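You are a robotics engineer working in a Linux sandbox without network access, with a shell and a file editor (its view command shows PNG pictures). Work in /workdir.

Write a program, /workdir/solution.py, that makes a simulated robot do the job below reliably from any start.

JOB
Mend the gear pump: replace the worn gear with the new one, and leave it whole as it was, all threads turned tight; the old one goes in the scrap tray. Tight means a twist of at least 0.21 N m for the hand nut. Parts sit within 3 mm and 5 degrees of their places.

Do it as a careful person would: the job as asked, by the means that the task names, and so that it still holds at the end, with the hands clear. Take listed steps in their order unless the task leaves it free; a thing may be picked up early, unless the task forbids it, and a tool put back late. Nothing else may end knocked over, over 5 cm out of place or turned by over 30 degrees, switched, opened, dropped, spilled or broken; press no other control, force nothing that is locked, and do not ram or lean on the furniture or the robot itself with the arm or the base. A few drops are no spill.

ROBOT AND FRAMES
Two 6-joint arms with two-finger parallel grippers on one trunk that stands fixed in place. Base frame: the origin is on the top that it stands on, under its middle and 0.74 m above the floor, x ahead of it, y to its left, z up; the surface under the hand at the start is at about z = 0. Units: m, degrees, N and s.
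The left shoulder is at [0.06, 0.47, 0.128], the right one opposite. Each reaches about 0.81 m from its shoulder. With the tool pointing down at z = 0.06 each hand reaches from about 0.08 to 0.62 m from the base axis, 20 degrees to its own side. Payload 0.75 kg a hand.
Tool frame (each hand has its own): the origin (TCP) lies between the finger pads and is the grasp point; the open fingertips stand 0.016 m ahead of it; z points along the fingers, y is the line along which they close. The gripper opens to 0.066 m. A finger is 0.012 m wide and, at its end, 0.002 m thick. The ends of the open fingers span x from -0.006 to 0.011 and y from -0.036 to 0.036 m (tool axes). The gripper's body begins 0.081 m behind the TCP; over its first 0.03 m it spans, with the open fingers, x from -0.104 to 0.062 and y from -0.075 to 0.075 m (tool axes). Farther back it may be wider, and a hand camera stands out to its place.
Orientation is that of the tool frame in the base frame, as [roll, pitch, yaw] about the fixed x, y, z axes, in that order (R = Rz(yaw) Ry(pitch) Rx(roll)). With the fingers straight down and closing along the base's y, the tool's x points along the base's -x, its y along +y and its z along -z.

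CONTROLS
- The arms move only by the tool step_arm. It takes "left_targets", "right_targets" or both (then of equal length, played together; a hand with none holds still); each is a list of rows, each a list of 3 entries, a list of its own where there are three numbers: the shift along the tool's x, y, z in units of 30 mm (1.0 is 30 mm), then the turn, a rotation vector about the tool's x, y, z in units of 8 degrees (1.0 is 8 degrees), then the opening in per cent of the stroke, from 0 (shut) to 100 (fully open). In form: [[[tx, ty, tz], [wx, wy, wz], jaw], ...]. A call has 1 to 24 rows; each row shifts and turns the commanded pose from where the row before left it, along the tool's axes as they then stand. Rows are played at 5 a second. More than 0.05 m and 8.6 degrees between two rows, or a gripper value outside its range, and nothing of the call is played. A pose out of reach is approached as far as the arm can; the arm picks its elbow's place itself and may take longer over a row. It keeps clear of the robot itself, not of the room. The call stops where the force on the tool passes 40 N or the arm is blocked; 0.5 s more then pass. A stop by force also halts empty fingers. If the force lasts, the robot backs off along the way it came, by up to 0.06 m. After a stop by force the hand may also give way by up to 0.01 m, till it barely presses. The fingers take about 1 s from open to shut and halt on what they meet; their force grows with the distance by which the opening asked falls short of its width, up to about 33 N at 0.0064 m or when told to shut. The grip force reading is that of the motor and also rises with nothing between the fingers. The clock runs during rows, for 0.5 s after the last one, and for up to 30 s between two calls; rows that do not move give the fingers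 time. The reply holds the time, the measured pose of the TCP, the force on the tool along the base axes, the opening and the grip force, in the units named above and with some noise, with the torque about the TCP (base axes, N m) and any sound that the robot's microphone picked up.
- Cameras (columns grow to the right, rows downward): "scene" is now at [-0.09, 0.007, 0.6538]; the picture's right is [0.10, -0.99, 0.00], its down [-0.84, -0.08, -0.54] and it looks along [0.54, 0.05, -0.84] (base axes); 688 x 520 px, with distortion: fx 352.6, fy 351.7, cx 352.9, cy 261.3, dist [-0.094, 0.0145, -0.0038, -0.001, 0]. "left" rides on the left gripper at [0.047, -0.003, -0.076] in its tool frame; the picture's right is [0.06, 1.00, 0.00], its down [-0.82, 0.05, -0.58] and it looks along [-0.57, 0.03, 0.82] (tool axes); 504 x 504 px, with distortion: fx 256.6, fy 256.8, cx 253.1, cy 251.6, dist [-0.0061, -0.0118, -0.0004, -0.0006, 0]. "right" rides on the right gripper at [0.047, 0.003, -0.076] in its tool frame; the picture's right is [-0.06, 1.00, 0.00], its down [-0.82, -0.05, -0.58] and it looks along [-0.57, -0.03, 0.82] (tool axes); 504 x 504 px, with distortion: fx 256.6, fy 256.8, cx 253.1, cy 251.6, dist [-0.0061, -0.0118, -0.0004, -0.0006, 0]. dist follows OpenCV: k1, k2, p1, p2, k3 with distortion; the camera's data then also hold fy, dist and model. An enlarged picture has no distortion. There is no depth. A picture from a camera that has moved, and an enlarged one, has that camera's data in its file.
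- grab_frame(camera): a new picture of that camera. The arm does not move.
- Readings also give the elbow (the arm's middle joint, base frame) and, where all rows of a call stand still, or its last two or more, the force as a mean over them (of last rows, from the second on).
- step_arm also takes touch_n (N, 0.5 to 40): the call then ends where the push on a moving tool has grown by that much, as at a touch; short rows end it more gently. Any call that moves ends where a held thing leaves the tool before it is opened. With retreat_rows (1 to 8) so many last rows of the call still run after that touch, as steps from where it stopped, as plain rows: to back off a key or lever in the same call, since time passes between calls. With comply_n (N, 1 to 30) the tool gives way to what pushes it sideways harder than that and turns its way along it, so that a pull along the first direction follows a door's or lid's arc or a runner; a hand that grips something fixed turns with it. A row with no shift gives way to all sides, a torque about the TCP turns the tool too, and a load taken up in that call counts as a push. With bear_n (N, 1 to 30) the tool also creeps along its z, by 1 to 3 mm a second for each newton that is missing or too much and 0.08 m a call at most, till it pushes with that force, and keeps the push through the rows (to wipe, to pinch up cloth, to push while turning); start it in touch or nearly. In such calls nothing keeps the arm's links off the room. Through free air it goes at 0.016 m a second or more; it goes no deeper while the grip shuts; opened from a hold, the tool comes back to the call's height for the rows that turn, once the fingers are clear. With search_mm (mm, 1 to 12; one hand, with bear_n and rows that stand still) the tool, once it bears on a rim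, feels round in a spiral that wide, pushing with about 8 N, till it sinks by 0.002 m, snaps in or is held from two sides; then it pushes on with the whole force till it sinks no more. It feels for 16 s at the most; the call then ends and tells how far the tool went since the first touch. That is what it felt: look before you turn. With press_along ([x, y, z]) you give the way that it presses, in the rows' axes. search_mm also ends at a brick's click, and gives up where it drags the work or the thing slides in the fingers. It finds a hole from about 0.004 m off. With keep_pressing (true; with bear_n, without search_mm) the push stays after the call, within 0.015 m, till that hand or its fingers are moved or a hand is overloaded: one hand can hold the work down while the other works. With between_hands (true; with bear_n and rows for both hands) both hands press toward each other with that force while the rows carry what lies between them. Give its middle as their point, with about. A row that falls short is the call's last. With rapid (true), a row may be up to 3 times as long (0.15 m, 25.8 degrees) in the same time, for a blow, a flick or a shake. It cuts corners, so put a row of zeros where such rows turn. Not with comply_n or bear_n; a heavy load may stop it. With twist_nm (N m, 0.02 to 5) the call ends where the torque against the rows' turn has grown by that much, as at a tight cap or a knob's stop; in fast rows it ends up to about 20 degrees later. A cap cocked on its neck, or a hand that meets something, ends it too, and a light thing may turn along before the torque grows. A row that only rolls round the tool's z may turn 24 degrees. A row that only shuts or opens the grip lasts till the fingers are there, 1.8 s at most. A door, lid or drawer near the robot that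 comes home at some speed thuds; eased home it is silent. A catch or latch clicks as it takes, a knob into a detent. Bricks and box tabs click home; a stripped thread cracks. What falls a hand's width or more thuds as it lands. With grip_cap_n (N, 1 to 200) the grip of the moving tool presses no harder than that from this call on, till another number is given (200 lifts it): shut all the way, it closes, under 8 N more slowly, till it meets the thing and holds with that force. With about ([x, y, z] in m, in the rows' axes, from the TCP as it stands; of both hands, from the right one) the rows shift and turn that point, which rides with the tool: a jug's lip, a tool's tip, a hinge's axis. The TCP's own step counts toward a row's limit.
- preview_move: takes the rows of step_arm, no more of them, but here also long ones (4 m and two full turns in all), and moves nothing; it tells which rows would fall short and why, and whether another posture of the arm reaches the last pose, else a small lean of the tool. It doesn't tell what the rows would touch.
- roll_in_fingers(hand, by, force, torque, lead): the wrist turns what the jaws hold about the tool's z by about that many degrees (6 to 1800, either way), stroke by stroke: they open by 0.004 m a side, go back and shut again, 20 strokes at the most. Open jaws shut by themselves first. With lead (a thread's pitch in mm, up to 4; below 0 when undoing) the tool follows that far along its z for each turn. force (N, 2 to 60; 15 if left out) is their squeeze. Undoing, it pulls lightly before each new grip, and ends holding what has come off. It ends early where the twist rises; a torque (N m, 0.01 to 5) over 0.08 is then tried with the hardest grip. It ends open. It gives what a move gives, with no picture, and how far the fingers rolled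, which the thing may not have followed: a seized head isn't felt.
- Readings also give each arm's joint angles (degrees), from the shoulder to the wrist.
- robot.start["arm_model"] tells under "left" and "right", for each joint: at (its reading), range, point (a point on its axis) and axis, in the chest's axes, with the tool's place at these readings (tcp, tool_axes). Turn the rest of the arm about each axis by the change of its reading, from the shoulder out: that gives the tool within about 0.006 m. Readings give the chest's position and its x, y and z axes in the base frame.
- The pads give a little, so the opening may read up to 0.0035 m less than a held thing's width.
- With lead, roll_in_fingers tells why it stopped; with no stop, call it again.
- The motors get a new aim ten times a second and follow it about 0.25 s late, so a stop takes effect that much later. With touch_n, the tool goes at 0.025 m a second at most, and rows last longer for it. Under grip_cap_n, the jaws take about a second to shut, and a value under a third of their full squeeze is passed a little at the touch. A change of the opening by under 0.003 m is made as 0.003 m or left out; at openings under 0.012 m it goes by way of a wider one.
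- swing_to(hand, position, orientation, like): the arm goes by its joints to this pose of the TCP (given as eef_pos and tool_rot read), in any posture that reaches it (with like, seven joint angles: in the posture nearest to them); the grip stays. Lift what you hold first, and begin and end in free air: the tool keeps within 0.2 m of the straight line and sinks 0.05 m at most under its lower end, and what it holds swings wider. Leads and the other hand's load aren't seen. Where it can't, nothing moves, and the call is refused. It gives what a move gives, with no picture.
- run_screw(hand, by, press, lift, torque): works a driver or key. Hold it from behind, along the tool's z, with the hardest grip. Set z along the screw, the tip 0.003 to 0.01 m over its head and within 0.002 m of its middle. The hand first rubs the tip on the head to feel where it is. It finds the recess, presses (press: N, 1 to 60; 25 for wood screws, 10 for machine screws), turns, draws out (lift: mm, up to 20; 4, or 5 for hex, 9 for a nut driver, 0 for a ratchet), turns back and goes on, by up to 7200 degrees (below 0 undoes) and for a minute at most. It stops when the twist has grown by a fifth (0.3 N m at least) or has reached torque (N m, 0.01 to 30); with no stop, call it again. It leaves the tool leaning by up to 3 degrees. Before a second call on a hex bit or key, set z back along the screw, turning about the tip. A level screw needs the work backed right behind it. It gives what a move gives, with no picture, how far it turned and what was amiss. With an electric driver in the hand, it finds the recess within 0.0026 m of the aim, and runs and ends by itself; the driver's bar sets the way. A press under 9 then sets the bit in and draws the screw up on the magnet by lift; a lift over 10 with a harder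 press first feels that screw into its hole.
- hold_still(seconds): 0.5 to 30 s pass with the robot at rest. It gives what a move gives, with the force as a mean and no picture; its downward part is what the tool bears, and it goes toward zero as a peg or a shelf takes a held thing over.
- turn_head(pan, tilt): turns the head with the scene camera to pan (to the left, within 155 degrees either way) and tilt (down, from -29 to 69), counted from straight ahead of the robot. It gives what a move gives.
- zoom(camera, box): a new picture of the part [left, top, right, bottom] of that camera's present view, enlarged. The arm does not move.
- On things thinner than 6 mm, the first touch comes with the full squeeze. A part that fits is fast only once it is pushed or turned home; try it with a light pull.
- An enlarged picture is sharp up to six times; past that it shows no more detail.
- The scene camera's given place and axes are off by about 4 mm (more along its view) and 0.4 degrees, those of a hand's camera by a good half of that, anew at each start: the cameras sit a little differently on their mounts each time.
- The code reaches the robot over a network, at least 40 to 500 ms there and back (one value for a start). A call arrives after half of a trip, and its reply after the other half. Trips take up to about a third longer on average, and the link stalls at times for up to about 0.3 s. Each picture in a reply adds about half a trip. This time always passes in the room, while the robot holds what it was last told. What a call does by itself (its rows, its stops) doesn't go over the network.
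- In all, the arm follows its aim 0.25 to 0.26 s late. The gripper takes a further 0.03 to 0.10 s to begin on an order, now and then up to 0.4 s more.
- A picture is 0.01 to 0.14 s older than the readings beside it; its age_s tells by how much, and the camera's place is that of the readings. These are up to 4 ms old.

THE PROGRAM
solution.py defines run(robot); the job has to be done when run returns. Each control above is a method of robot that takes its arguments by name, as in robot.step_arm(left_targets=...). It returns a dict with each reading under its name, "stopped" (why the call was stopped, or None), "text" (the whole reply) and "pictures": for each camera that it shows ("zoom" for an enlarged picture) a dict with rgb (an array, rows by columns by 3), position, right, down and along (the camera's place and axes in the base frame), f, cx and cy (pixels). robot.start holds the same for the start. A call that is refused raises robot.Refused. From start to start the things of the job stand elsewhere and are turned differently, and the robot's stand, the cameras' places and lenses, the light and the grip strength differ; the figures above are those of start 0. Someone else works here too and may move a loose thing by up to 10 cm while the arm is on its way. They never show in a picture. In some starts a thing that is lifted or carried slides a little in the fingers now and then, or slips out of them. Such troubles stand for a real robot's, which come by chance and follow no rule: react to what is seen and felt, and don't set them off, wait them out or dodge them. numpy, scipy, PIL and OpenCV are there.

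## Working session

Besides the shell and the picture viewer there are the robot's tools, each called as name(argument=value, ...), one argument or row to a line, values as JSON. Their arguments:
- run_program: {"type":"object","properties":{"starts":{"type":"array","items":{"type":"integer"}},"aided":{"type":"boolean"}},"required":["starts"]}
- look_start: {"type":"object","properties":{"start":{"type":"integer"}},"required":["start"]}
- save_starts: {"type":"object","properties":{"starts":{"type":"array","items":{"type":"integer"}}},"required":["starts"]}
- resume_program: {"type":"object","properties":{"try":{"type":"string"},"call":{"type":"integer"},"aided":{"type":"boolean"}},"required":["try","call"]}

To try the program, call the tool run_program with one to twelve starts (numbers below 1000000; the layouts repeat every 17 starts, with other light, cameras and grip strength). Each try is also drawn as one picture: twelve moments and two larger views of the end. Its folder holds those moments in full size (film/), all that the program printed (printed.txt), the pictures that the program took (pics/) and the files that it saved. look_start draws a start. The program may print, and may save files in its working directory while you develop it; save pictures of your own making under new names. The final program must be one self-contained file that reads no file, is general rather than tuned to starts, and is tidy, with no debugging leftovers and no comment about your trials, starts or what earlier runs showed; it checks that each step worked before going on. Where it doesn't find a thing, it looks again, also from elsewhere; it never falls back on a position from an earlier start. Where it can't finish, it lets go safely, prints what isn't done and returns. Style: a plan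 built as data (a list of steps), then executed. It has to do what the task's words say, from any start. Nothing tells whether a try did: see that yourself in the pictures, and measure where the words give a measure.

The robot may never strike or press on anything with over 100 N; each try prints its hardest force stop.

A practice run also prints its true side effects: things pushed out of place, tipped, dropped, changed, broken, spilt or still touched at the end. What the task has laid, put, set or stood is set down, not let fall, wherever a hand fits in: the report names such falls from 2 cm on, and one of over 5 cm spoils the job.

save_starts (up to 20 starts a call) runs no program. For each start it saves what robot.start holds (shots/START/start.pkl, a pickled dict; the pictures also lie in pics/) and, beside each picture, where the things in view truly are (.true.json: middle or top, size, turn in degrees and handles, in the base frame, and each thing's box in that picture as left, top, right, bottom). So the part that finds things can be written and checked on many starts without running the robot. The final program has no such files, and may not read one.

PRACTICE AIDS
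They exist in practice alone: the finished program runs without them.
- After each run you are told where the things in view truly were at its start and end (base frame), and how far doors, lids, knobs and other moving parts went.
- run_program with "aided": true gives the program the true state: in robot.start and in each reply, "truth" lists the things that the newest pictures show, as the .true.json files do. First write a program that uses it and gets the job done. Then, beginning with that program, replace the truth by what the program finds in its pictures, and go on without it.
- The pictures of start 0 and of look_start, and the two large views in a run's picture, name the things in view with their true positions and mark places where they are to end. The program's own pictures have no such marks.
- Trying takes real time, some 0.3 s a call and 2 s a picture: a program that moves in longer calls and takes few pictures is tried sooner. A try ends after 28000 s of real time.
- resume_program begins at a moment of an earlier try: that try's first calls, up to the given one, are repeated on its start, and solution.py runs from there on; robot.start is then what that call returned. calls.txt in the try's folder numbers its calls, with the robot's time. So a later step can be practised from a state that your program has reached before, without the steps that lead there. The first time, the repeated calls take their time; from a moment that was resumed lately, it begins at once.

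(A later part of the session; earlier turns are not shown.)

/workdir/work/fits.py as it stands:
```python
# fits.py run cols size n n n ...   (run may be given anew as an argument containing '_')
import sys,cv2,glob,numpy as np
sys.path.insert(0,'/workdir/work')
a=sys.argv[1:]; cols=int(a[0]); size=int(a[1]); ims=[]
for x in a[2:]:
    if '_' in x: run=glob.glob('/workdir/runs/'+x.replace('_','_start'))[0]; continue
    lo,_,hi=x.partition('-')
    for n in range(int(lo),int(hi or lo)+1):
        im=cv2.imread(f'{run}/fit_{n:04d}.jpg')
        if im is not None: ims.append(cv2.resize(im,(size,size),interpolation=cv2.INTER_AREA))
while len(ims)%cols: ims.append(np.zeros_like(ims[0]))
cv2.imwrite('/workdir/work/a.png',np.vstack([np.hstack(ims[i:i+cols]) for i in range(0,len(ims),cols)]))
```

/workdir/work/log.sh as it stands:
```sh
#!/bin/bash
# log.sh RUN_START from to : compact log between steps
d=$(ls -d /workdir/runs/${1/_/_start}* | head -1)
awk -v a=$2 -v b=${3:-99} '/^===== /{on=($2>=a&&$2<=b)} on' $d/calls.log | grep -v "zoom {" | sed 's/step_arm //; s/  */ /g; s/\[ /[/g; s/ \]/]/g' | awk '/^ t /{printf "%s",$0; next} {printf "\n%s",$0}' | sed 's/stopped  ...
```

```bash
cd /workdir && work/log.sh 016_1 1 2 | head -120
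```

```text
===== 1 unscrew the left nut
 > locate
 > travel
8 rows 11 d [45.07 -9.28 10.42] w [3.96 -0.9 106.6] jaw 35.4 t 11.2 (22) F [7.9 -5.3 -1.] M [-0.22 -0.19 0.] open 35.0 grip 0.1 q5 -71.6 tip [44.17 -2.62 131.58] yaw -15.3 tilt [-0.11 -0.15]
 fit 5 PUMP sup 0.98 n 190 [-1.35 -1.21 -0.62] yaw -0.1 tilt [-0.03 0.29] off [-1.35 -1.21 -0.62 -0.29 -0.03 -0.12]
 fit 6 NUT sup 0.89 n 74 [46.02 0.09 74.83] yaw 0.2 tilt [-0.79 0.09] off [0.02 0.09 -0.17 -0.09 -0.79 0.23]
 recognise left nut True
 TRUE hand nut [46. -0. 84.] yaw -180.0 tilt 0 [0.075, 0.092]
 TRUE hand nut [-46. -0. 84.] yaw -180.0 tilt 0 [0.075, 0.092]
 > reach_round
11 rows 3 d [-0.89 1.73 34.53] w [0.46 0.67 0.03] jaw 35.4 t 13.8 (28) F [1.1 1.3 6.1] M [0.11 0.26 0.02] open 35.0 grip 0.0 q5 -71.4 tip [45.12 -1.75 104.5] yaw -15.3 tilt [-0.37 -0.53]
 fit 7 PUMP sup 0.96 n 195 [-0.03 -0.41 0.19] yaw 0.0 tilt [-0.05 0.03] off [-0.03 -0.41 0.19 -0.03 -0.05 0.03]
 fit 8 NUT sup 0.88 n 74 [46.07 -0.12 75.01] yaw 1.8 tilt [-0.89 0.41] off [0.07 -0.12 0.01 -0.43 -0.89 1.76]
 recognise left nut True
 TRUE hand nut [46. -0. 84.] yaw -180.0 tilt 0 [0.075, 0.092]
 TRUE hand nut [-46. -0. 84.] yaw -180.0 tilt 0 [0.075, 0.092]
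14 rows 4 d [0.16 0.53 20.14] w [0.23 -0.14 -0.23] jaw 35.4 t 16.5 (35) F [1.1 0.8 7.1] M [0.13 0.3 0.02] open 35.0 grip 0.1 q5 -70.9 tip [44.24 -0.06 84.77] yaw -15.3 tilt [-0.04 -0.19]
15 rows 1 d [1.51 -0.6 -3.29] w [-0.42 -0.31 0.02] jaw 35.4 t 17.5 (37) F [5.6 -4.6 1.3] M [-0.13 -0.31 -0.02] open 35.0 grip 0.0 q5 -71.2 tip [45.54 -0.21 84.36] yaw -15.3 tilt [-0.06 0.03]
 > stroke
16 rows 7 d [-1.56 1.99 -2.08] w [-0.43 -0.06 93.88] jaw 35.4 t 19.7 (41) F [1.6 -1.7 -2.3] M [-0.02 -0.08 -0.04] open 35.0 grip 0.1 q5 -164.5 tip [45.92 -0.44 84.38] yaw -108.7 tilt [0.07 0.01]
17 rows 17 d [-0.04 -0.41 -0.] w [0.14 -0.03 -329.92] jaw 0.0 t 24.3 (61) F [2.7 -2. 1.3] M [-0.06 -0.04 -0.01] open 28.0 grip 33.2 q5 163.9 tip [44.26 -1.08 85.07] yaw -140.1 tilt [-0.08 -0.21]
 > stroke
18 rows 17 d [0.5 0.34 -1.01] w [-0.11 0.14 329.79] jaw 35.4 t 28.8 (69) F [-0.9 0.5 -2.4] M [-0.02 -0.11 -0.05] open 35.0 grip 0.0 q5 -164.2 tip [45.49 -0.74 85.68] yaw -108.3 tilt [-0.07 -0.04]
19 rows 17 d [0.11 -0.25 -0.31] w [0.05 0.04 -329.89] jaw 0.0 t 33.6 (82) F [1.7 -1. 0.1] M [-0.11 0.04 0.03] open 28.0 grip 33.1 q5 164.3 tip [44.05 -1.1 86.32] yaw -139.7 tilt [-0.18 -0.27]
 > stroke
20 rows 17 d [0.15 0.44 -0.99] w [-0.08 0.1 329.89] jaw 35.4 t 38.0 (88) F [-0.3 -0.2 -3.4] M [0.05 -0.06 -0.05] open 35.0 grip 0.0 q5 -164.1 tip [45.73 -0.46 86.94] yaw -108.3 tilt [0.02 -0.08]
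21 rows 17 d [-0.31 -0.52 -0.3] w [0.22 -0.05 -329.79] jaw 0.0 t 42.4 (99) F [1.8 -1.7 3.8] M [0.09 0.26 -0.02] open 28.0 grip 33.0 q5 164.1 tip [44.19 -0.82 87.71] yaw -140.0 tilt [-0.03 -0.29]
 > stroke
22 rows 17 d [0.22 0.5 -1.09] w [-0.05 0.05 329.89] jaw 35.4 t 47.0 (108) F [0.3 0.1 -3.7] M [-0.21 -0.21 0.04] open 35.0 grip 0.0 q5 -164.0 tip [45.6 -0.35 88.22] yaw -108.1 tilt [-0.08 -0.05]
23 rows 17 d [-0.05 -0.41 -0.2] w [-0.04 -0.01 -329.89] jaw 0.0 t 51.4 (119) F [1. -1.3 0.4] M [-0.02 0.01 -0.01] open 28.0 grip 32.8 q5 163.9 tip [44.34 -0.79 88.79] yaw -140.0 tilt [-0.22 -0.2]
 > stroke
24 rows 17 d [0.06 0.23 -0.9] w [-0.16 0.09 329.69] jaw 35.4 t 55.8 (126) F [2.3 -2.6 -1.9] M [0.04 -0.07 -0.05] open 35.0 grip 0.0 q5 -164.5 tip [45.99 -0.44 89.67] yaw -108.4 tilt [-0.15 -0.02]
25 rows 17 d [-0.04 -0.62 -0.61] w [0.1 0. -329.89] jaw 0.0 t 60.2 (137) F [0.6 -1.1 2.9] M [0.02 -0.18 0.02] open 28.0 grip 32.8 q5 164.3 tip [44.33 -0.61 90.06] yaw -139.7 tilt [-0.32 -0.26]
 > stroke
26 rows 17 d [0.18 0.71 -0.69] w [-0.1 0.16 329.99] jaw 35.4 t 64.7 (145) F [-1.6 0.9 -4.5] M [-0.16 -0.24 0.01] open 35.0 grip 0.1 q5 -164.2 tip [45.77 -0.36 90.64] yaw -108.0 tilt [-0.29 -0.08]
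27 rows 17 d [0.13 -0.47 -0.31] w [0.05 0.02 -330.09] jaw 0.0 t 69.1 (159) F [2.2 -4.3 0.8] M [0.44 0.02 -0.06] open 28.0 grip 33.2 q5 164.0 tip [44.19 -0.72 91.52] yaw -139.8 tilt [-0.52 -0.3]
 > stroke
28 rows 17 d [0.22 0.51 -1.19] w [-0.15 0.2 329.9] jaw 35.4 t 73.3 (167) F [2.9 -2.2 -1.3] M [0.02 0.09 0.01] open 35.0 grip 0.0 q5 -164.3 tip [45.8 -0.75 91.92] yaw -107.9 tilt [-0.5 -0.1]
29 rows 17 d [0.36 -0.77 -0.13] w [0.03 0.01 -330.1] jaw 0.0 t 77.7 (178) F [1. -3.3 1.2] M [0.25 0.26 -0.07] open 28.0 grip 32.7 q5 164.2 tip [44.13 -1.14 92.22] yaw -139.4 tilt [-0.68 -0.43]
30 rows 4 d [1.66 0.5 -10.71] w [0.23 1.17 0.75] jaw 0.0 t 79.3 (182) F [1.3 -1. -10.1] M [-0.17 -0.23 0.04] open 28.0 grip 32.6 q5 164.5 tip [43.84 -1.11 97.52] yaw -139.2 tilt [-0.7 -0.58]
PRINT step 1 unscrew the left nut ok call 30 t 79.3 real 182
PRINT checkpoint 2 at call 30
===== 2 set the left nut aside
 > take
31 rows 5 d [-0.2 0.57 -19.43] w [0.1 0.17 -0.16] jaw 0.0 t 81.2 (188) F [0.5 -1.9 -9.9] M [-0.22 -0.21 0.06] open 28.0 grip 33.1 q5 164.6 tip [44.27 -1.44 116.63] yaw -139.2 tilt [-0.78 -0.8]
 > check_grip
 fit 9 NUT sup 0.77 n 59 [44.52 -1.11 106.76] yaw -138.7 tilt [0.17 0.38] off [1.71 -0.48 -0.63 -0.03 -0.06 0.47]
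 recognise left nut True
 TRUE hand nut [46. -1. 116.] yaw -36.0 tilt 1 [0.107, 0.125]
 TRUE hand nut [-46. -0. 84.] yaw -180.0 tilt 0 [0.075, 0.092]
 > free_spot
 > lay_down
 > travel
34 rows 23 d [-162.82 10.49 91.17] w [0.4 1.85 221.28] jaw 0.0 t 88.0 (206) F [1.3 -2.2 5.3] M [0.18 0.19 0.06] open 28.0 grip 33.2 q5 -35.8 tip [-117.22 -6.35 42.76] yaw -0.6 tilt [0.11 -0.74]
 > check_grip
 fit 10 NUT sup 0.90 n 69 [-118.04 -6.4 32.25] yaw 0.3 tilt [0.65 0.7] off [-0.11 0.09 -0.97 -0.02 -0.09 0.42]
 recognise left nut True
 TRUE hand nut [-120. -6. 35.] yaw -258.0 tilt 1 [0.026, 0.044]
 TRUE hand nut [-46. -0. 84.] yaw -180.0 tilt 0 [0.075, 0.092]
36 rows 5 d [0.54 -2.91 20.51] w [0.69 0.62 0.74] jaw 0.0 t 90.5 (214) F [0.6 -1.1 5.] M [0.26 0.17 -0.01] open 28.0 grip 32.9 q5 -36.0 tip [-115.94 -2.56 22.34] yaw -1.2 tilt [0.51 -0.44]
37 {'touch_n': 8} rows 12 d [1.68 2.65 24.71] w [0.08 0.14 -0.7] jaw 0.0 t 92.6 (219) F [-0.3 -0.2 -0.5] M [-0.28 -0.15 0.02] open 28.0 grip 33.2 q5 -36.0 tip [-115.12 -3.17 16.23] yaw -1.0 tilt [0.51 -0.43]
 STOP row 6 (left hand): the force on the tool changed by as much as was asked
 > let_go
38 rows 3 d [-0.26 0.4 -2.01] w [-0.15 -0.31 -0.03] jaw 43.4 t 94.2 (223) F [-5.4 6.2 -3.2] M [-0.25 -0.22 -0.06] open 43.0 grip 0.1 q5 -35.9 tip [-111.65 -0.99 16.89] yaw -0.9 tilt [1.55 0.3]
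39 rows 4 d [1.66 -2.39 -46.88] w [0.3 0.04 0.13] jaw 43.4 t 95.8 (226) F [-0.2 0.3 -9.2] M [-0.24 -0.19 0.01] open 43.0 grip 0.1 q5 -35.9 tip [-108.97 0.14 54.68] yaw -0.8 tilt [2.64 0.87]
 fit 11 NUT sup 0.95 n 90 [-112.55 -1.22 6.29] yaw 1.0 tilt [0.4 -0.28] off [3.16 2.01 -0.38 0.61 0.13 1.13]
 recognise left nut True
 TRUE hand nut [-115. -1. 9.] yaw -258.0 tilt 0 [0.0, 0.017]
 TRUE hand nut [-46. -0. 84.] yaw -180.0 tilt 0 [0.075, 0.092]
PRINT step 2 set the left nut aside ok call 40 t 95.8 real 228
41 hold_still {'seconds': 0.5} t 97.8 (230) F [-0.2 -2. -8.5] M [-0.2 -0.2 -0.01] open 43.0 grip 0.1 q5 -35.9 tip [-109.28 -0.05 55.78] yaw -0.8 tilt [2.64 0.87]
PRINT checkpoint 3 at call 41
```

```bash
cd /workdir && work/log.sh 016_1 3 4 | head -70; cat runs/016_start1/printed.txt | head -60
```

```text
===== 3 unscrew the right nut
 > locate
 > travel
42 rows 9 d [69.4 -13.94 -69.33] w [-0.08 -0.84 14.52] jaw 35.4 t 100.4 (235) F [9.1 -11.7 2.3] M [0.25 0.16 -0.04] open 35.0 grip 0.0 q5 -57.0 tip [-45.77 -0.02 130.93] yaw -14.8 tilt [1.11 0.84]
 fit 12 PUMP sup 0.99 n 82 [1.72 -0.63 1.79] yaw 0.1 tilt [0. 0.17] off [1.72 -0.63 1.79 -0.17 0. 0.06]
 fit 13 NUT sup 0.92 n 77 [-45.64 0.02 76.05] yaw -0.6 tilt [-0.11 -0.35] off [0.36 0.02 1.05 0.35 -0.11 -0.64]
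 recognise right nut True
 TRUE hand nut [-115. -1. 9.] yaw -258.0 tilt 0 [0.0, 0.017]
 TRUE hand nut [-46. -0. 84.] yaw -180.0 tilt 0 [0.075, 0.092]
 > reach_round
45 rows 2 d [3.25 0.56 32.97] w [0.78 0.72 -0.06] jaw 35.4 t 102.8 (242) F [0.4 -1.7 6.] M [0.19 0.21 0.05] open 35.0 grip 0.1 q5 -57.6 tip [-44.54 0.21 107.74] yaw -15.2 tilt [0.69 0.73]
 fit 14 PUMP sup 0.99 n 70 [0.62 0.02 1.39] yaw 0.1 tilt [0.04 -0.12] off [0.62 0.02 1.39 0.12 0.03 0.07]
 fit 15 NUT sup 0.86 n 73 [-45.64 -0.07 75.82] yaw 0.7 tilt [-0.48 -0.24] off [0.36 -0.07 -0.23 0.24 -0.48 0.7]
 recognise right nut True
 TRUE hand nut [-115. -1. 9.] yaw -258.0 tilt 0 [0.0, 0.017]
 TRUE hand nut [-46. -0. 84.] yaw -180.0 tilt 0 [0.075, 0.092]
48 rows 4 d [-1.14 0.01 20.06] w [-0.25 0.16 -0.18] jaw 35.4 t 105.5 (248) F [1.5 -0.7 5.6] M [0.12 0.26 0.01] open 35.0 grip 0.0 q5 -57.4 tip [-44.31 -0.24 87.22] yaw -15.2 tilt [0.92 0.59]
49 rows 1 d [-1.46 -0.75 -9.] w [-1.22 -1.36 0.07] jaw 35.4 t 106.5 (251) F [9.7 -8. -2.2] M [0.18 0.02 -0.05] open 35.0 grip 0.0 q5 -57.5 tip [-44.43 1.19 85.06] yaw -15.2 tilt [0.73 0.65]
50 rows 1 d [1.77 0.88 -0.1] w [-0.28 0.21 0.03] jaw 35.4 t 107.5 (253) F [9.6 -10.5 -0.1] M [0.19 0.27 0.08] open 35.0 grip 0.1 q5 -57.4 tip [-44.06 1.24 86.04] yaw -15.2 tilt [0.57 0.49]
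 > stroke
51 rows 8 d [0.11 -0.67 1.39] w [1.24 0.68 107.48] jaw 35.4 t 109.9 (269) F [0.4 1.5 -2.5] M [-0.08 0.01 0.02] open 35.0 grip 0.0 q5 -164.0 tip [-42.44 2.1 88.32] yaw -121.8 tilt [1.15 0.81]
52 rows 1 d [0.02 1.52 7.13] w [-0.17 -0.04 -1.05] jaw 35.4 t 111.0 (271) F [2.3 -1.3 5.1] M [0.27 0.12 -0.09] open 35.0 grip 0.0 q5 -163.8 tip [-44.79 1.64 86.61] yaw -121.7 tilt [0.49 0.41]
53 rows 1 d [0.37 -1.92 -0.02] w [0.17 0.16 0.18] jaw 35.4 t 112.0 (273) F [2. -3.5 4.9] M [0.28 0.16 -0.07] open 35.0 grip 0.0 q5 -164.0 tip [-44.3 1.03 86.02] yaw -121.7 tilt [0.5 0.41]
54 rows 17 d [0.02 0.81 -6.07] w [-0.04 -0.04 -329.19] jaw 0.0 t 116.4 (294) F [1.3 -0.4 -0.3] M [-0.24 -0.11 -0.05] open 28.7 grip 33.0 q5 164.2 tip [-43.52 0.75 87.27] yaw -153.4 tilt [0.9 0.52]
 > stroke
55 rows 17 d [-1.03 -0.67 -1.17] w [-0.2 -0.54 329.85] jaw 35.4 t 120.9 (325) F [-0.6 1.1 -2.2] M [-0.22 -0.12 0.04] open 35.7 grip 0.1 q5 -164.2 tip [-41.72 1.77 88.31] yaw -121.8 tilt [1.24 1.11]
56 rows 1 d [0.28 1.89 0.31] w [-0.28 1.75 -0.77] jaw 35.4 t 121.9 (327) F [9.3 -9.7 0.2] M [0.21 0.2 -0.06] open 35.7 grip 0.0 q5 -163.9 tip [-44.56 0.88 86.54] yaw -121.6 tilt [0.55 0.49]
57 rows 1 d [0.45 -0.16 -0.77] w [-0.13 0.24 0.32] jaw 35.4 t 122.9 (330) F [8.1 -9.8 0.1] M [0.15 0.28 0.02] open 35.7 grip 0.0 q5 -163.8 tip [-44.93 1.03 85.74] yaw -121.6 tilt [0.43 0.33]
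58 rows 17 d [0.52 -0.01 1.69] w [0.27 -1.16 -329.23] jaw 0.0 t 127.3 (346) F [2.6 -2.3 1.] M [-0.19 -0.05 -0.08] open 28.7 grip 32.7 q5 164.1 tip [-44.41 0.11 87.12] yaw -153.6 tilt [0.66 0.3]
 > stroke
59 rows 17 d [-0.59 -1.12 -1.3] w [-0.14 -0.33 329.86] jaw 35.4 t 131.5 (378) F [-0.3 2.2 -2.1] M [-0.09 -0.01 0.02] open 35.7 grip 0.1 q5 -164.3 tip [-42.48 1.36 88.04] yaw -121.9 tilt [1.05 1.]
60 rows 1 d [-0.29 1.53 -2.05] w [-0.23 1.76 -0.74] jaw 35.4 t 132.5 (380) F [10.5 -10.1 0.1] M [0.19 0.23 -0.02] open 35.7 grip 0.1 q5 -163.9 tip [-44.88 0.54 87.33] yaw -121.7 tilt [0.44 0.33]
61 rows 1 d [0.21 0.12 0.53] w [-0.23 -0.09 0.28] jaw 35.4 t 133.5 (382) F [7.3 -7.8 -0.9] M [0.16 0.26 0.06] open 35.7 grip 0.1 q5 -163.7 tip [-45.14 1.58 87.02] yaw -121.7 tilt [0.32 0.16]
62 rows 17 d [-0.24 0.08 1.38] w [0.4 -1.05 -329.15] jaw 0.0 t 137.9 (398) F [1.9 0.3 0.7] M [-0.2 -0.12 -0.08] open 28.7 grip 33.1 q5 164.3 tip [-43.68 0.64 88.69] yaw -153.6 tilt [0.74 0.12]
 > stroke
63 rows 17 d [-1.4 -1.5 -1.58] w [-0.05 -0.5 329.86] jaw 35.4 t 142.3 (408) F [2.7 -0.6 -2.8] M [0. -0.1 0.] open 35.7 grip 0.1 q5 -164.3 tip [-41.48 0.67 90.12] yaw -122.0 tilt [1.1 0.72]
64 rows 1 d [0.27 3.25 2.75] w [-0.63 0.8 -1.08] jaw 35.4 t 143.3 (411) F [6.3 -6.5 3.] M [0.26 0.1 -0.08] open 35.7 grip 0.0 q5 -163.9 tip [-45.51 1.07 89.41] yaw -121.7 tilt [0.27 0.44]
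65 rows 17 d [0.78 -1.38 -3.66] w [0.26 -0.54 -328.93] jaw 0.0 t 147.9 (426) F [0.4 2.6 0.2] M [-0.42 0.12 -0.04] open 28.7 grip 33.3 q5 164.5 tip [-43.86 0.78 90.64] yaw -152.9 tilt [0.75 0.58]
 > stroke
66 rows 17 d [-1.74 -1.02 -1.07] w [-0.2 -0.61 329.55] jaw 35.4 t 152.3 (438) F [1.1 -1.6 -0.9] M [-0.02 0.05 0.03] open 35.7 grip 0.0 q5 -164.1 tip [-42.24 0.28 91.96] yaw -121.4 tilt [1.04 1.02]
67 rows 1 d [0.64 1.72 -0.91] w [-0.17 2.08 -0.93] jaw 35.4 t 153.3 (440) F [10.1 -10.3 0.2] M [0.17 0.22 0.01] open 35.7 grip 0.0 q5 -163.4 tip [-45.01 -0.46 90.3] yaw -121.2 tilt [0.2 -0.]
68 rows 17 d [1.12 -0.95 1.2] w [0.21 -1.07 -328.58] jaw 0.0 t 157.7 (453) F [1.4 0.1 0.2] M [-0.27 0.06 -0.06] open 28.7 grip 32.5 q5 164.0 tip [-44.64 0.17 91.87] yaw -153.7 tilt [0.53 0.12]
 > stroke
69 rows 17 d [-1.06 0.31 -1.46] w [-0.24 -0.48 329.87] jaw 35.4 t 162.2 (464) F [2.6 -2.1 0.1] M [0.1 0.07 -0.06] open 35.7 grip 0.1 q5 -164.3 tip [-42.78 -0.02 93.16] yaw -121.9 tilt [0.92 0.62]
70 rows 1 d [-0.61 2.56 2.91] w [-0.4 0.84 -0.84] jaw 35.4 t 163.2 (466) F [7.3 -7.4 2.4] M [0.25 0.15 -0.04] open 35.7 grip 0.1 q5 -164.2 tip [-45.4 0.95 91.27] yaw -122.0 tilt [0.24 0.35]
71 rows 17 d [0.87 -1.27 -2.53] w [0.21 -0.6 -329.05] jaw 0.0 t 167.7 (478) F [4.7 -2.3 -0.1] M [-0.34 -0.08 -0.06] open 28.3 grip 32.4 q5 164.0 tip [-44.65 0.22 92.65] yaw -153.6 tilt [0.45 0.3]
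72 rows 4 d [0.6 -1.09 -14.11] w [0.12 0.62 0.82] jaw 0.0 t 169.3 (483) F [0.5 -1.4 -29.5] M [-0.35 -0.18 0.03] open 28.0 grip 32.9 q5 163.7 tip [-43.79 0.69 94.84] yaw -153.6 tilt [0.85 0.68]
 > stroke
73 rows 17 d [-2.37 0.22 10.63] w [-0.46 -1.43 328.73] jaw 35.4 t 173.5 (493) F [1.1 0.9 -2.8] M [-0.3 -0.14 0.04] open 35.0 grip 0.1 q5 -164.2 tip [-41.63 1.09 95.97] yaw -121.5 tilt [1.31 1.2]
74 rows 1 d [0.5 2.06 3.45] w [-0.13 1.79 -0.76] jaw 35.4 t 174.6 (496) F [9.1 -9.7 0.3] M [0.23 0.15 -0.05] open 35.0 grip 0.1 q5 -163.9 tip [-44.69 0.94 91.38] yaw -121.7 tilt [0.36 0.38]
75 rows 1 d [2.94 0.27 -2.38] w [-0.14 0.49 -0.19] jaw 35.4 t 175.6 (499) F [2.1 -1.7 -5.7] M [-0.1 0.01 -0.02] open 35.0 grip 0.0 q5 -163.7 tip [-44.46 1.62 90.78] yaw -121.7 tilt [0.43 0.33]
76 rows 17 d [-3.29 -1.04 2.6] w [0.32 -1.45 -328.45] jaw 0.0 t 180.0 (512) F [6.9 -3.6 2.2] M [-0.36 0.11 -0.01] open 28.7 grip 33.5 q5 163.9 tip [-42.97 1.03 92.59] yaw -153.7 tilt [1.01 0.54]
77 rows 4 d [-0.08 -1.26 -14.58] w [0.03 0.2 0.7] jaw 0.0 t 181.7 (517) F [0.5 1.7 -29.5] M [-0.37 -0.11 0.03] open 28.7 grip 32.8 q5 164.2 tip [-42.12 1.65 94.93] yaw -153.5 tilt [1.46 0.74]
PRINT step 3 unscrew the right nut ok call 77 t 181.7 real 517
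PRINT checkpoint 4 at call 77
===== 4 set the right nut aside
 > take
78 rows 6 d [-1.28 0.9 -19.4] w [-0.02 -0.42 -0.01] jaw 0.0 t 183.9 (523) F [0.8 -1. -0.3] M [0.13 0.04 -0.05] open 0.0 grip 25.6 q5 164.5 tip [-42.46 1.83 113.3] yaw -153.4 tilt [1.74 0.86]
 STOP row 5 (left hand): the held thing left the tool
PRINT set the right nut aside: row 5 (left hand): the held thing left the tool
 > recover
 > let_go
79 rows 3 d [-0.07 0.16 -1.43] w [0.2 0.83 0.23] jaw 35.4 t 185.7 (527) F [6.4 -7.2 3.8] M [0.15 0.25 0.01] open 35.0 grip 0.1 q5 164.7 tip [-43.02 1.39 113.02] yaw -153.3 tilt [1.58 0.69]
80 rows 1 d [1.45 -0.22 -7.4] w [0.25 0.75 -0.07] jaw 35.4 t 186.7 (529) F [0.8 -0.9 -9.1] M [-0.28 -0.14 0.01] open 35.0 grip 0.0 q5 164.8 tip [-42.44 2.1 113.09] yaw -153.3 tilt [1.76 0.77]
 > take
 > locate
 > travel
81 rows 16 d [-3.32 1.31 -31.79] w [-1.75 -2.1 222.1] jaw 35.4 t 190.8 (536) F [1.2 -0.8 -9.1] M [-0.23 -0.22 0.02] open 35.0 grip 0.1 q5 -57.7 tip [-44.38 1.11 143.21] yaw -15.6 tilt [0.44 0.18]
 fit 16 PUMP sup 0.99 n 68 [0.14 0.07 0.43] yaw -0.0 tilt [-0.01 -0.03] off [0.14 0.07 0.43 0.03 -0.01 -0.01]
step 0 find the pump ok call 6 t 5.5 real 13
   checkpoint 1 at call 7
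step 1 unscrew the left nut ok call 30 t 79.3 real 182
   checkpoint 2 at call 30
step 2 set the left nut aside ok call 40 t 95.8 real 228
   checkpoint 3 at call 41
step 3 unscrew the right nut ok call 77 t 181.7 real 517
   checkpoint 4 at call 77
set the right nut aside: stopped in row 5 (left hand): the held thing left the tool; the commanded pose is now the measured one
set the right nut aside: stopped in row 7 (left hand): the held thing left the tool; the commanded pose is now the measured one
step 4 set the right nut aside FAILED call 91 t 202.0 real 565
```

```bash
cd /workdir && work/log.sh 016_3 5 5 | head -70
```

```text
===== 5 lift off the cover
 > take
 > locate
 > travel
85 rows 12 d [129.96 101.27 -70.12] w [-0.3 2.45 -1.39] jaw 66.0 t 191.9 (494) F [8.1 -10.4 0.9] M [-0.29 -0.17 0.01] open 65.7 grip 0.1 q5 -43.5 tip [-7.06 0.67 126.72] yaw -0.2 tilt [-0.28 -0.17]
 fit 19 PUMP sup 1.00 n 202 [-0.15 0.05 -0.19] yaw -0.0 tilt [0.02 0.15] off [-0.15 0.05 -0.19 -0.15 0.02 -0.02]
 fit 20 COVER sup 1.00 n 203 [-0.03 0. 66.13] yaw -0.0 tilt [-0.06 0.08] off [-0.03 0. 0.13 -0.08 -0.06 -0.02]
 recognise cover True
 TRUE pump cover [0. -0. 77.] yaw -180.0 tilt 0 [0.066, 0.087]
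 > reach_round
88 rows 3 d [3.78 -2.41 50.4] w [0.56 0.89 0.36] jaw 66.0 t 193.8 (500) F [0. -1.5 6.] M [0.22 0.28 0.1] open 65.7 grip 0.0 q5 -44.2 tip [-3. 0.73 85.11] yaw -0.5 tilt [-0.18 0.01]
 fit 21 PUMP sup 1.00 n 88 [0.11 -0.04 -0.51] yaw 0.0 tilt [0.04 0.02] off [0.11 -0.04 -0.51 -0.02 0.04 0.04]
 fit 22 COVER sup 0.99 n 202 [-0.03 -0.01 66.02] yaw -0.0 tilt [-0.04 0.11] off [-0.03 -0.01 -0.11 -0.11 -0.04 -0.02]
 recognise cover True
 TRUE pump cover [0. -0. 77.] yaw -180.0 tilt 0 [0.066, 0.087]
91 rows 4 d [-1.99 -2.95 15.54] w [-0.02 -0.03 0.06] jaw 66.0 t 196.0 (507) F [2.8 -0.2 5.9] M [0.19 0.3 0.02] open 65.7 grip 0.1 q5 -44.1 tip [-4.73 0.93 69.17] yaw -0.6 tilt [-0.04 0.08]
92 rows 1 d [1.82 2.48 -2.54] w [-0.39 -0.47 -0.83] jaw 66.0 t 196.8 (509) F [5. -5. 2.8] M [0.21 0.33 0.04] open 65.7 grip 0.0 q5 -43.2 tip [-3.39 0.72 66.82] yaw 0.2 tilt [-0. -0.25]
93 rows 1 d [-2.95 1.42 -3.12] w [0.42 -0.18 0.32] jaw 66.0 t 197.7 (511) F [-6.3 5.8 -4.4] M [-0.21 -0.26 -0.02] open 65.7 grip 0.1 q5 -43.9 tip [-3.08 0.85 68.93] yaw 0.1 tilt [-0.04 0.38]
 > close_on
94 rows 3 d [0.54 -1.74 -2.03] w [-0.28 -0.28 0.1] jaw 0.0 t 199.2 (524) F [6. -7.7 0.2] M [0.25 -0.13 -0.01] open 53.8 grip 33.1 q5 -44.1 tip [-3.42 0.88 69.13] yaw -0.0 tilt [-0.15 0.48]
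95 rows 10 d [-4.7 5.73 -50.48] w [-1.29 -1.35 -0.15] jaw 0.0 t 201.8 (540) F [-0.2 -1.4 -14.1] M [-0.2 -0.32 0.] open 53.8 grip 32.8 q5 -44.2 tip [-3.06 1.88 112.17] yaw -0.2 tilt [-0.39 0.34]
 > check_grip
 fit 23 COVER sup 0.99 n 236 [0.76 1.23 109.09] yaw -0.2 tilt [0.36 0.36] off [0.79 0.22 -0.13 -0.22 0.04 0.09]
 recognise cover True
 TRUE pump cover [1. 1. 120.] yaw -180.0 tilt 0 [0.109, 0.13]
 > free_spot
 > lay_down
 > travel
98 rows 11 d [-32.23 -108.35 85.51] w [2.37 -0.41 0.72] jaw 0.0 t 205.4 (553) F [0.9 -2. 2.4] M [0.25 0.13 0.04] open 53.8 grip 33.3 q5 -22.0 tip [-43.05 104.39 37.08] yaw -0.5 tilt [-1.32 -0.02]
 > check_grip
 fit 24 COVER sup 1.00 n 238 [-39.41 104.41 33.09] yaw -0.4 tilt [1.23 0.55] off [-0.23 0.17 -0.73 0.11 0.05 -0.01]
 recognise cover True
 TRUE pump cover [-37. 102. 44.] yaw -180.0 tilt 1 [0.032, 0.056]
100 rows 5 d [4.59 -1.28 18.91] w [0.54 1.01 -0.18] jaw 0.0 t 207.4 (559) F [0.4 -1. 2.8] M [0.32 0.14 -0.02] open 53.8 grip 33.4 q5 -22.5 tip [-38.96 105.05 17.71] yaw -0.4 tilt [-0.71 0.44]
101 {'touch_n': 8} rows 12 d [0.49 -2.42 23.56] w [-0.04 0.12 0.48] jaw 0.0 t 210.2 (567) F [-1.1 1.7 -3.5] M [-0.48 -0.19 0.03] open 53.8 grip 33.0 q5 -22.1 tip [-39.23 106.51 2.43] yaw -0.6 tilt [-0.58 0.27]
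 STOP row 10 (left hand): the force on the tool changed by as much as was asked
 > let_go
102 rows 3 d [-1.38 0.45 -1.82] w [-0.43 -0.82 -0.04] jaw 66.0 t 211.7 (572) F [3.1 -6.9 -1.3] M [0.32 0.2 0.04] open 65.7 grip 0.0 q5 -21.6 tip [-39.4 105.96 2.43] yaw -0.5 tilt [-0.56 -0.04]
103 rows 5 d [-6.24 4.43 -54.25] w [-0.99 -1.02 -0.33] jaw 66.0 t 213.3 (576) F [-0.2 0.7 -8.8] M [-0.32 -0.15 -0.02] open 65.7 grip 0.1 q5 -21.9 tip [-39.31 105.5 52.6] yaw -0.7 tilt [-1.22 -0.17]
 fit 25 COVER sup 1.00 n 263 [-35.24 105.86 0.09] yaw -0.6 tilt [0.08 0.17] off [0.06 -0.54 0.91 0.13 -0.37 -0.06]
 recognise cover True
 TRUE pump cover [-33. 104. 11.] yaw -181.0 tilt 0 [0.0, 0.021]
PRINT step 5 lift off the cover ok call 104 t 213.3 real 577
105 hold_still {'seconds': 0.5} t 215.0 (581) F [-0.3 -1.2 -9.1] M [-0.28 -0.19 -0.04] open 65.7 grip 0.0 q5 -21.9 tip [-39.73 105.5 53.6] yaw -0.7 tilt [-1.31 -0.17]
PRINT checkpoint 6 at call 105
```

```bash
cd /workdir && work/log.sh 016_1 4 4 | sed -n 14,60p; python3 work/fits.py 3 420 016_1 13 15 17 19 9 11
```

```text
81 rows 16 d [-3.32 1.31 -31.79] w [-1.75 -2.1 222.1] jaw 35.4 t 190.8 (536) F [1.2 -0.8 -9.1] M [-0.23 -0.22 0.02] open 35.0 grip 0.1 q5 -57.7 tip [-44.38 1.11 143.21] yaw -15.6 tilt [0.44 0.18]
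 fit 16 PUMP sup 0.99 n 68 [0.14 0.07 0.43] yaw -0.0 tilt [-0.01 -0.03] off [0.14 0.07 0.43 0.03 -0.01 -0.01]
 fit 17 NUT sup 0.13 n 12 [-45.88 0.04 102.46] yaw -0.1 tilt [-0.02 -0.41] off [0.12 0.04 -1.2 0.41 -0.02 -0.13]
 recognise right nut False
 TRUE hand nut [-115. -1. 9.] yaw -258.0 tilt 0 [0.0, 0.017]
 TRUE hand nut [-46. -0. 88.] yaw -200.0 tilt 0 [0.08, 0.097]
 fit 18 NUT sup 0.94 n 89 [-45.52 -0.22 81.26] yaw 0.8 tilt [0.17 -0.32] off [0.48 -0.22 -2.74 0.32 0.17 0.75]
 recognise right nut True
 TRUE hand nut [-115. -1. 9.] yaw -258.0 tilt 0 [0.0, 0.017]
 TRUE hand nut [-46. -0. 88.] yaw -200.0 tilt 0 [0.08, 0.097]
 > reach_round
85 rows 3 d [1.75 1.62 49.8] w [0.91 0.38 -0.75] jaw 35.4 t 193.9 (544) F [0.1 -1.2 6.5] M [0.24 0.16 -0.03] open 35.0 grip 0.1 q5 -57.8 tip [-45.27 -1.66 108.54] yaw -15.3 tilt [-0.4 -0.37]
 fit 19 PUMP sup 0.98 n 48 [0.02 0.06 -0.07] yaw 0.0 tilt [0. -0.02] off [0.02 0.06 -0.07 0.02 0. 0.05]
 fit 20 NUT sup 0.92 n 87 [-45.39 0.06 81.19] yaw 0.7 tilt [-0.15 -0.42] off [0.61 0.06 -0.07 0.42 -0.15 0.69]
 recognise right nut True
 TRUE hand nut [-115. -1. 9.] yaw -258.0 tilt 0 [0.0, 0.017]
 TRUE hand nut [-46. -0. 88.] yaw -200.0 tilt 0 [0.08, 0.097]
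88 rows 4 d [-1.9 -0.98 20.04] w [0. 0.12 0.24] jaw 35.4 t 196.7 (551) F [0.6 -0.1 6.1] M [0.26 0.15 -0.07] open 35.0 grip 0.2 q5 -57.6 tip [-46.01 0.25 89.22] yaw -15.4 tilt [-0.71 -0.59]
89 rows 1 d [0.51 3.36 -5.17] w [-0. 0.13 -0.19] jaw 35.4 t 197.7 (554) F [-9. 7.9 -2.9] M [-0.25 -0.19 0.01] open 35.0 grip 0.1 q5 -57.4 tip [-45.05 0.53 89.64] yaw -15.2 tilt [-0.15 -0.14]
 > close_on
90 rows 3 d [0.03 -1.76 -2.58] w [-1. -0.64 0.38] jaw 0.0 t 199.3 (558) F [5.8 -6.7 3.3] M [0.33 0.26 -0.01] open 28.7 grip 32.7 q5 -57.5 tip [-45.42 0.04 89.77] yaw -15.2 tilt [-0.37 -0.17]
91 rows 7 d [-1.64 0.7 -34.74] w [-1.1 -0.83 0.05] jaw 0.0 t 202.0 (565) F [1.1 -1.4 2.6] M [0.29 0.13 -0.01] open 0.0 grip 26.0 q5 -57.5 tip [-43.98 0.61 116.77] yaw -15.2 tilt [-0.69 -0.6]
 STOP row 7 (left hand): the held thing left the tool
PRINT set the right nut aside: row 7 (left hand): the held thing left the tool
PRINT step 4 set the right nut aside FAILED call 91 t 202.0 real 565
```

View /workdir/work/a.png

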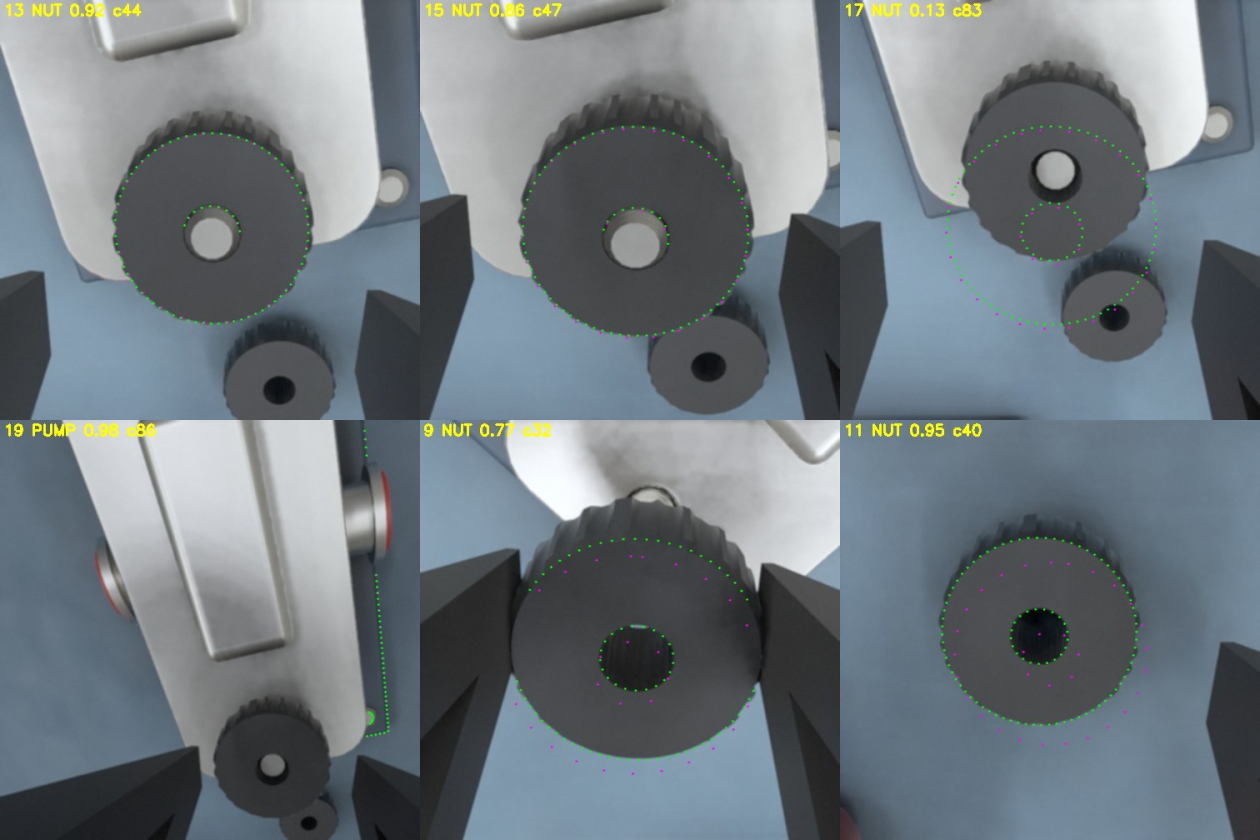

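```bash
cd /workdir && ls runs/016_start1 | grep -v fit_ ; sed -n 30,45p runs/016_start1/calls.txt | cut -c1-400; grep -n "STOP" runs/016_start*/calls.log | cut -c1-250 | head -50
```

```text
calls.log
calls.txt
ckpt_01.pkl
ckpt_02.pkl
ckpt_03.pkl
ckpt_04.pkl
film
film.png
fits.pkl
pics
printed.txt
solution.py
30 79.3 s step_arm
31 81.2 s step_arm
32 81.5 s zoom
33 82.1 s zoom
34 88.0 s step_arm
35 88.3 s zoom
36 90.5 s step_arm
37 92.6 s step_arm
38 94.2 s step_arm
39 95.8 s step_arm
40 96.1 s zoom
41 97.8 s hold_still
42 100.4 s step_arm
43 100.7 s zoom
44 101.2 s zoom
45 102.8 s step_arm
runs/016_start1/calls.log:109:      STOP stopped in row 6 (left hand): the force on the tool changed by as much as was asked; the commanded pose now lies on the row's line, as far along as the tool got
runs/016_start1/calls.log:219:      STOP stopped in row 5 (left hand): the held thing left the tool; the commanded pose is now the measured one
runs/016_start1/calls.log:263:      STOP stopped in row 7 (left hand): the held thing left the tool; the commanded pose is now the measured one
runs/016_start12/calls.log:108:      STOP stopped in row 9 (left hand): the force on the tool changed by as much as was asked; the commanded pose now lies on the row's line, as far along as the tool got
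runs/016_start12/calls.log:206:      STOP stopped in row 6 (left hand): the held thing left the tool; the commanded pose is now the measured one
runs/016_start12/calls.log:274:      STOP stopped in row 7 (left hand): the force on the tool changed by as much as was asked; the commanded pose now lies on the row's line, as far along as the tool got
runs/016_start12/calls.log:341:      STOP stopped in row 10 (left hand): the force on the tool changed by as much as was asked; the commanded pose now lies on the row's line, as far along as the tool got
runs/016_start12/calls.log:405:      STOP stopped in row 8 (left hand): the force on the tool changed by as much as was asked; the commanded pose now lies on the row's line, as far along as the tool got
runs/016_start12/calls.log:469:      STOP stopped in row 10 (left hand): the force on the tool changed by as much as was asked; the commanded pose now lies on the row's line, as far along as the tool got
runs/016_start3/calls.log:113:      STOP stopped in row 9 (left hand): the force on the tool changed by as much as was asked; the commanded pose now lies on the row's line, as far along as the tool got
runs/016_start3/calls.log:234:      STOP stopped in row 7 (left hand): the force on the tool changed by as much as was asked; the commanded pose now lies on the row's line, as far along as the tool got
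runs/016_start3/calls.log:301:      STOP stopped in row 10 (left hand): the force on the tool changed by as much as was asked; the commanded pose now lies on the row's line, as far along as the tool got
runs/016_start3/calls.log:369:      STOP stopped in row 10 (left hand): the force on the tool changed by as much as was asked; the commanded pose now lies on the row's line, as far along as the tool got
runs/016_start3/calls.log:433:      STOP stopped in row 9 (left hand): the force on the tool changed by as much as was asked; the commanded pose now lies on the row's line, as far along as the tool got
runs/016_start3/calls.log:546:      STOP stopped in row 4 (left hand): the force on the tool changed by as much as was asked; the commanded pose now lies on the row's line, as far along as the tool got
runs/016_start7/calls.log:113:      STOP stopped in row 8 (left hand): the force on the tool changed by as much as was asked; the commanded pose now lies on the row's line, as far along as the tool got
runs/016_start7/calls.log:233:      STOP stopped in row 8 (left hand): the force on the tool changed by as much as was asked; the commanded pose now lies on the row's line, as far along as the tool got
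runs/016_start7/calls.log:300:      STOP stopped in row 7 (left hand): the force on the tool changed by as much as was asked; the commanded pose now lies on the row's line, as far along as the tool got
runs/016_start7/calls.log:366:      STOP stopped in row 8 (left hand): the force on the tool changed by as much as was asked; the commanded pose now lies on the row's line, as far along as the tool got
runs/016_start7/calls.log:432:      STOP stopped in row 5 (left hand): the force on the tool changed by as much as was asked; the commanded pose now lies on the row's line, as far along as the tool got
runs/016_start7/calls.log:562:      STOP stopped in row 9 (left hand): the force on the tool changed by as much as was asked; the commanded pose now lies on the row's line, as far along as the tool got
```

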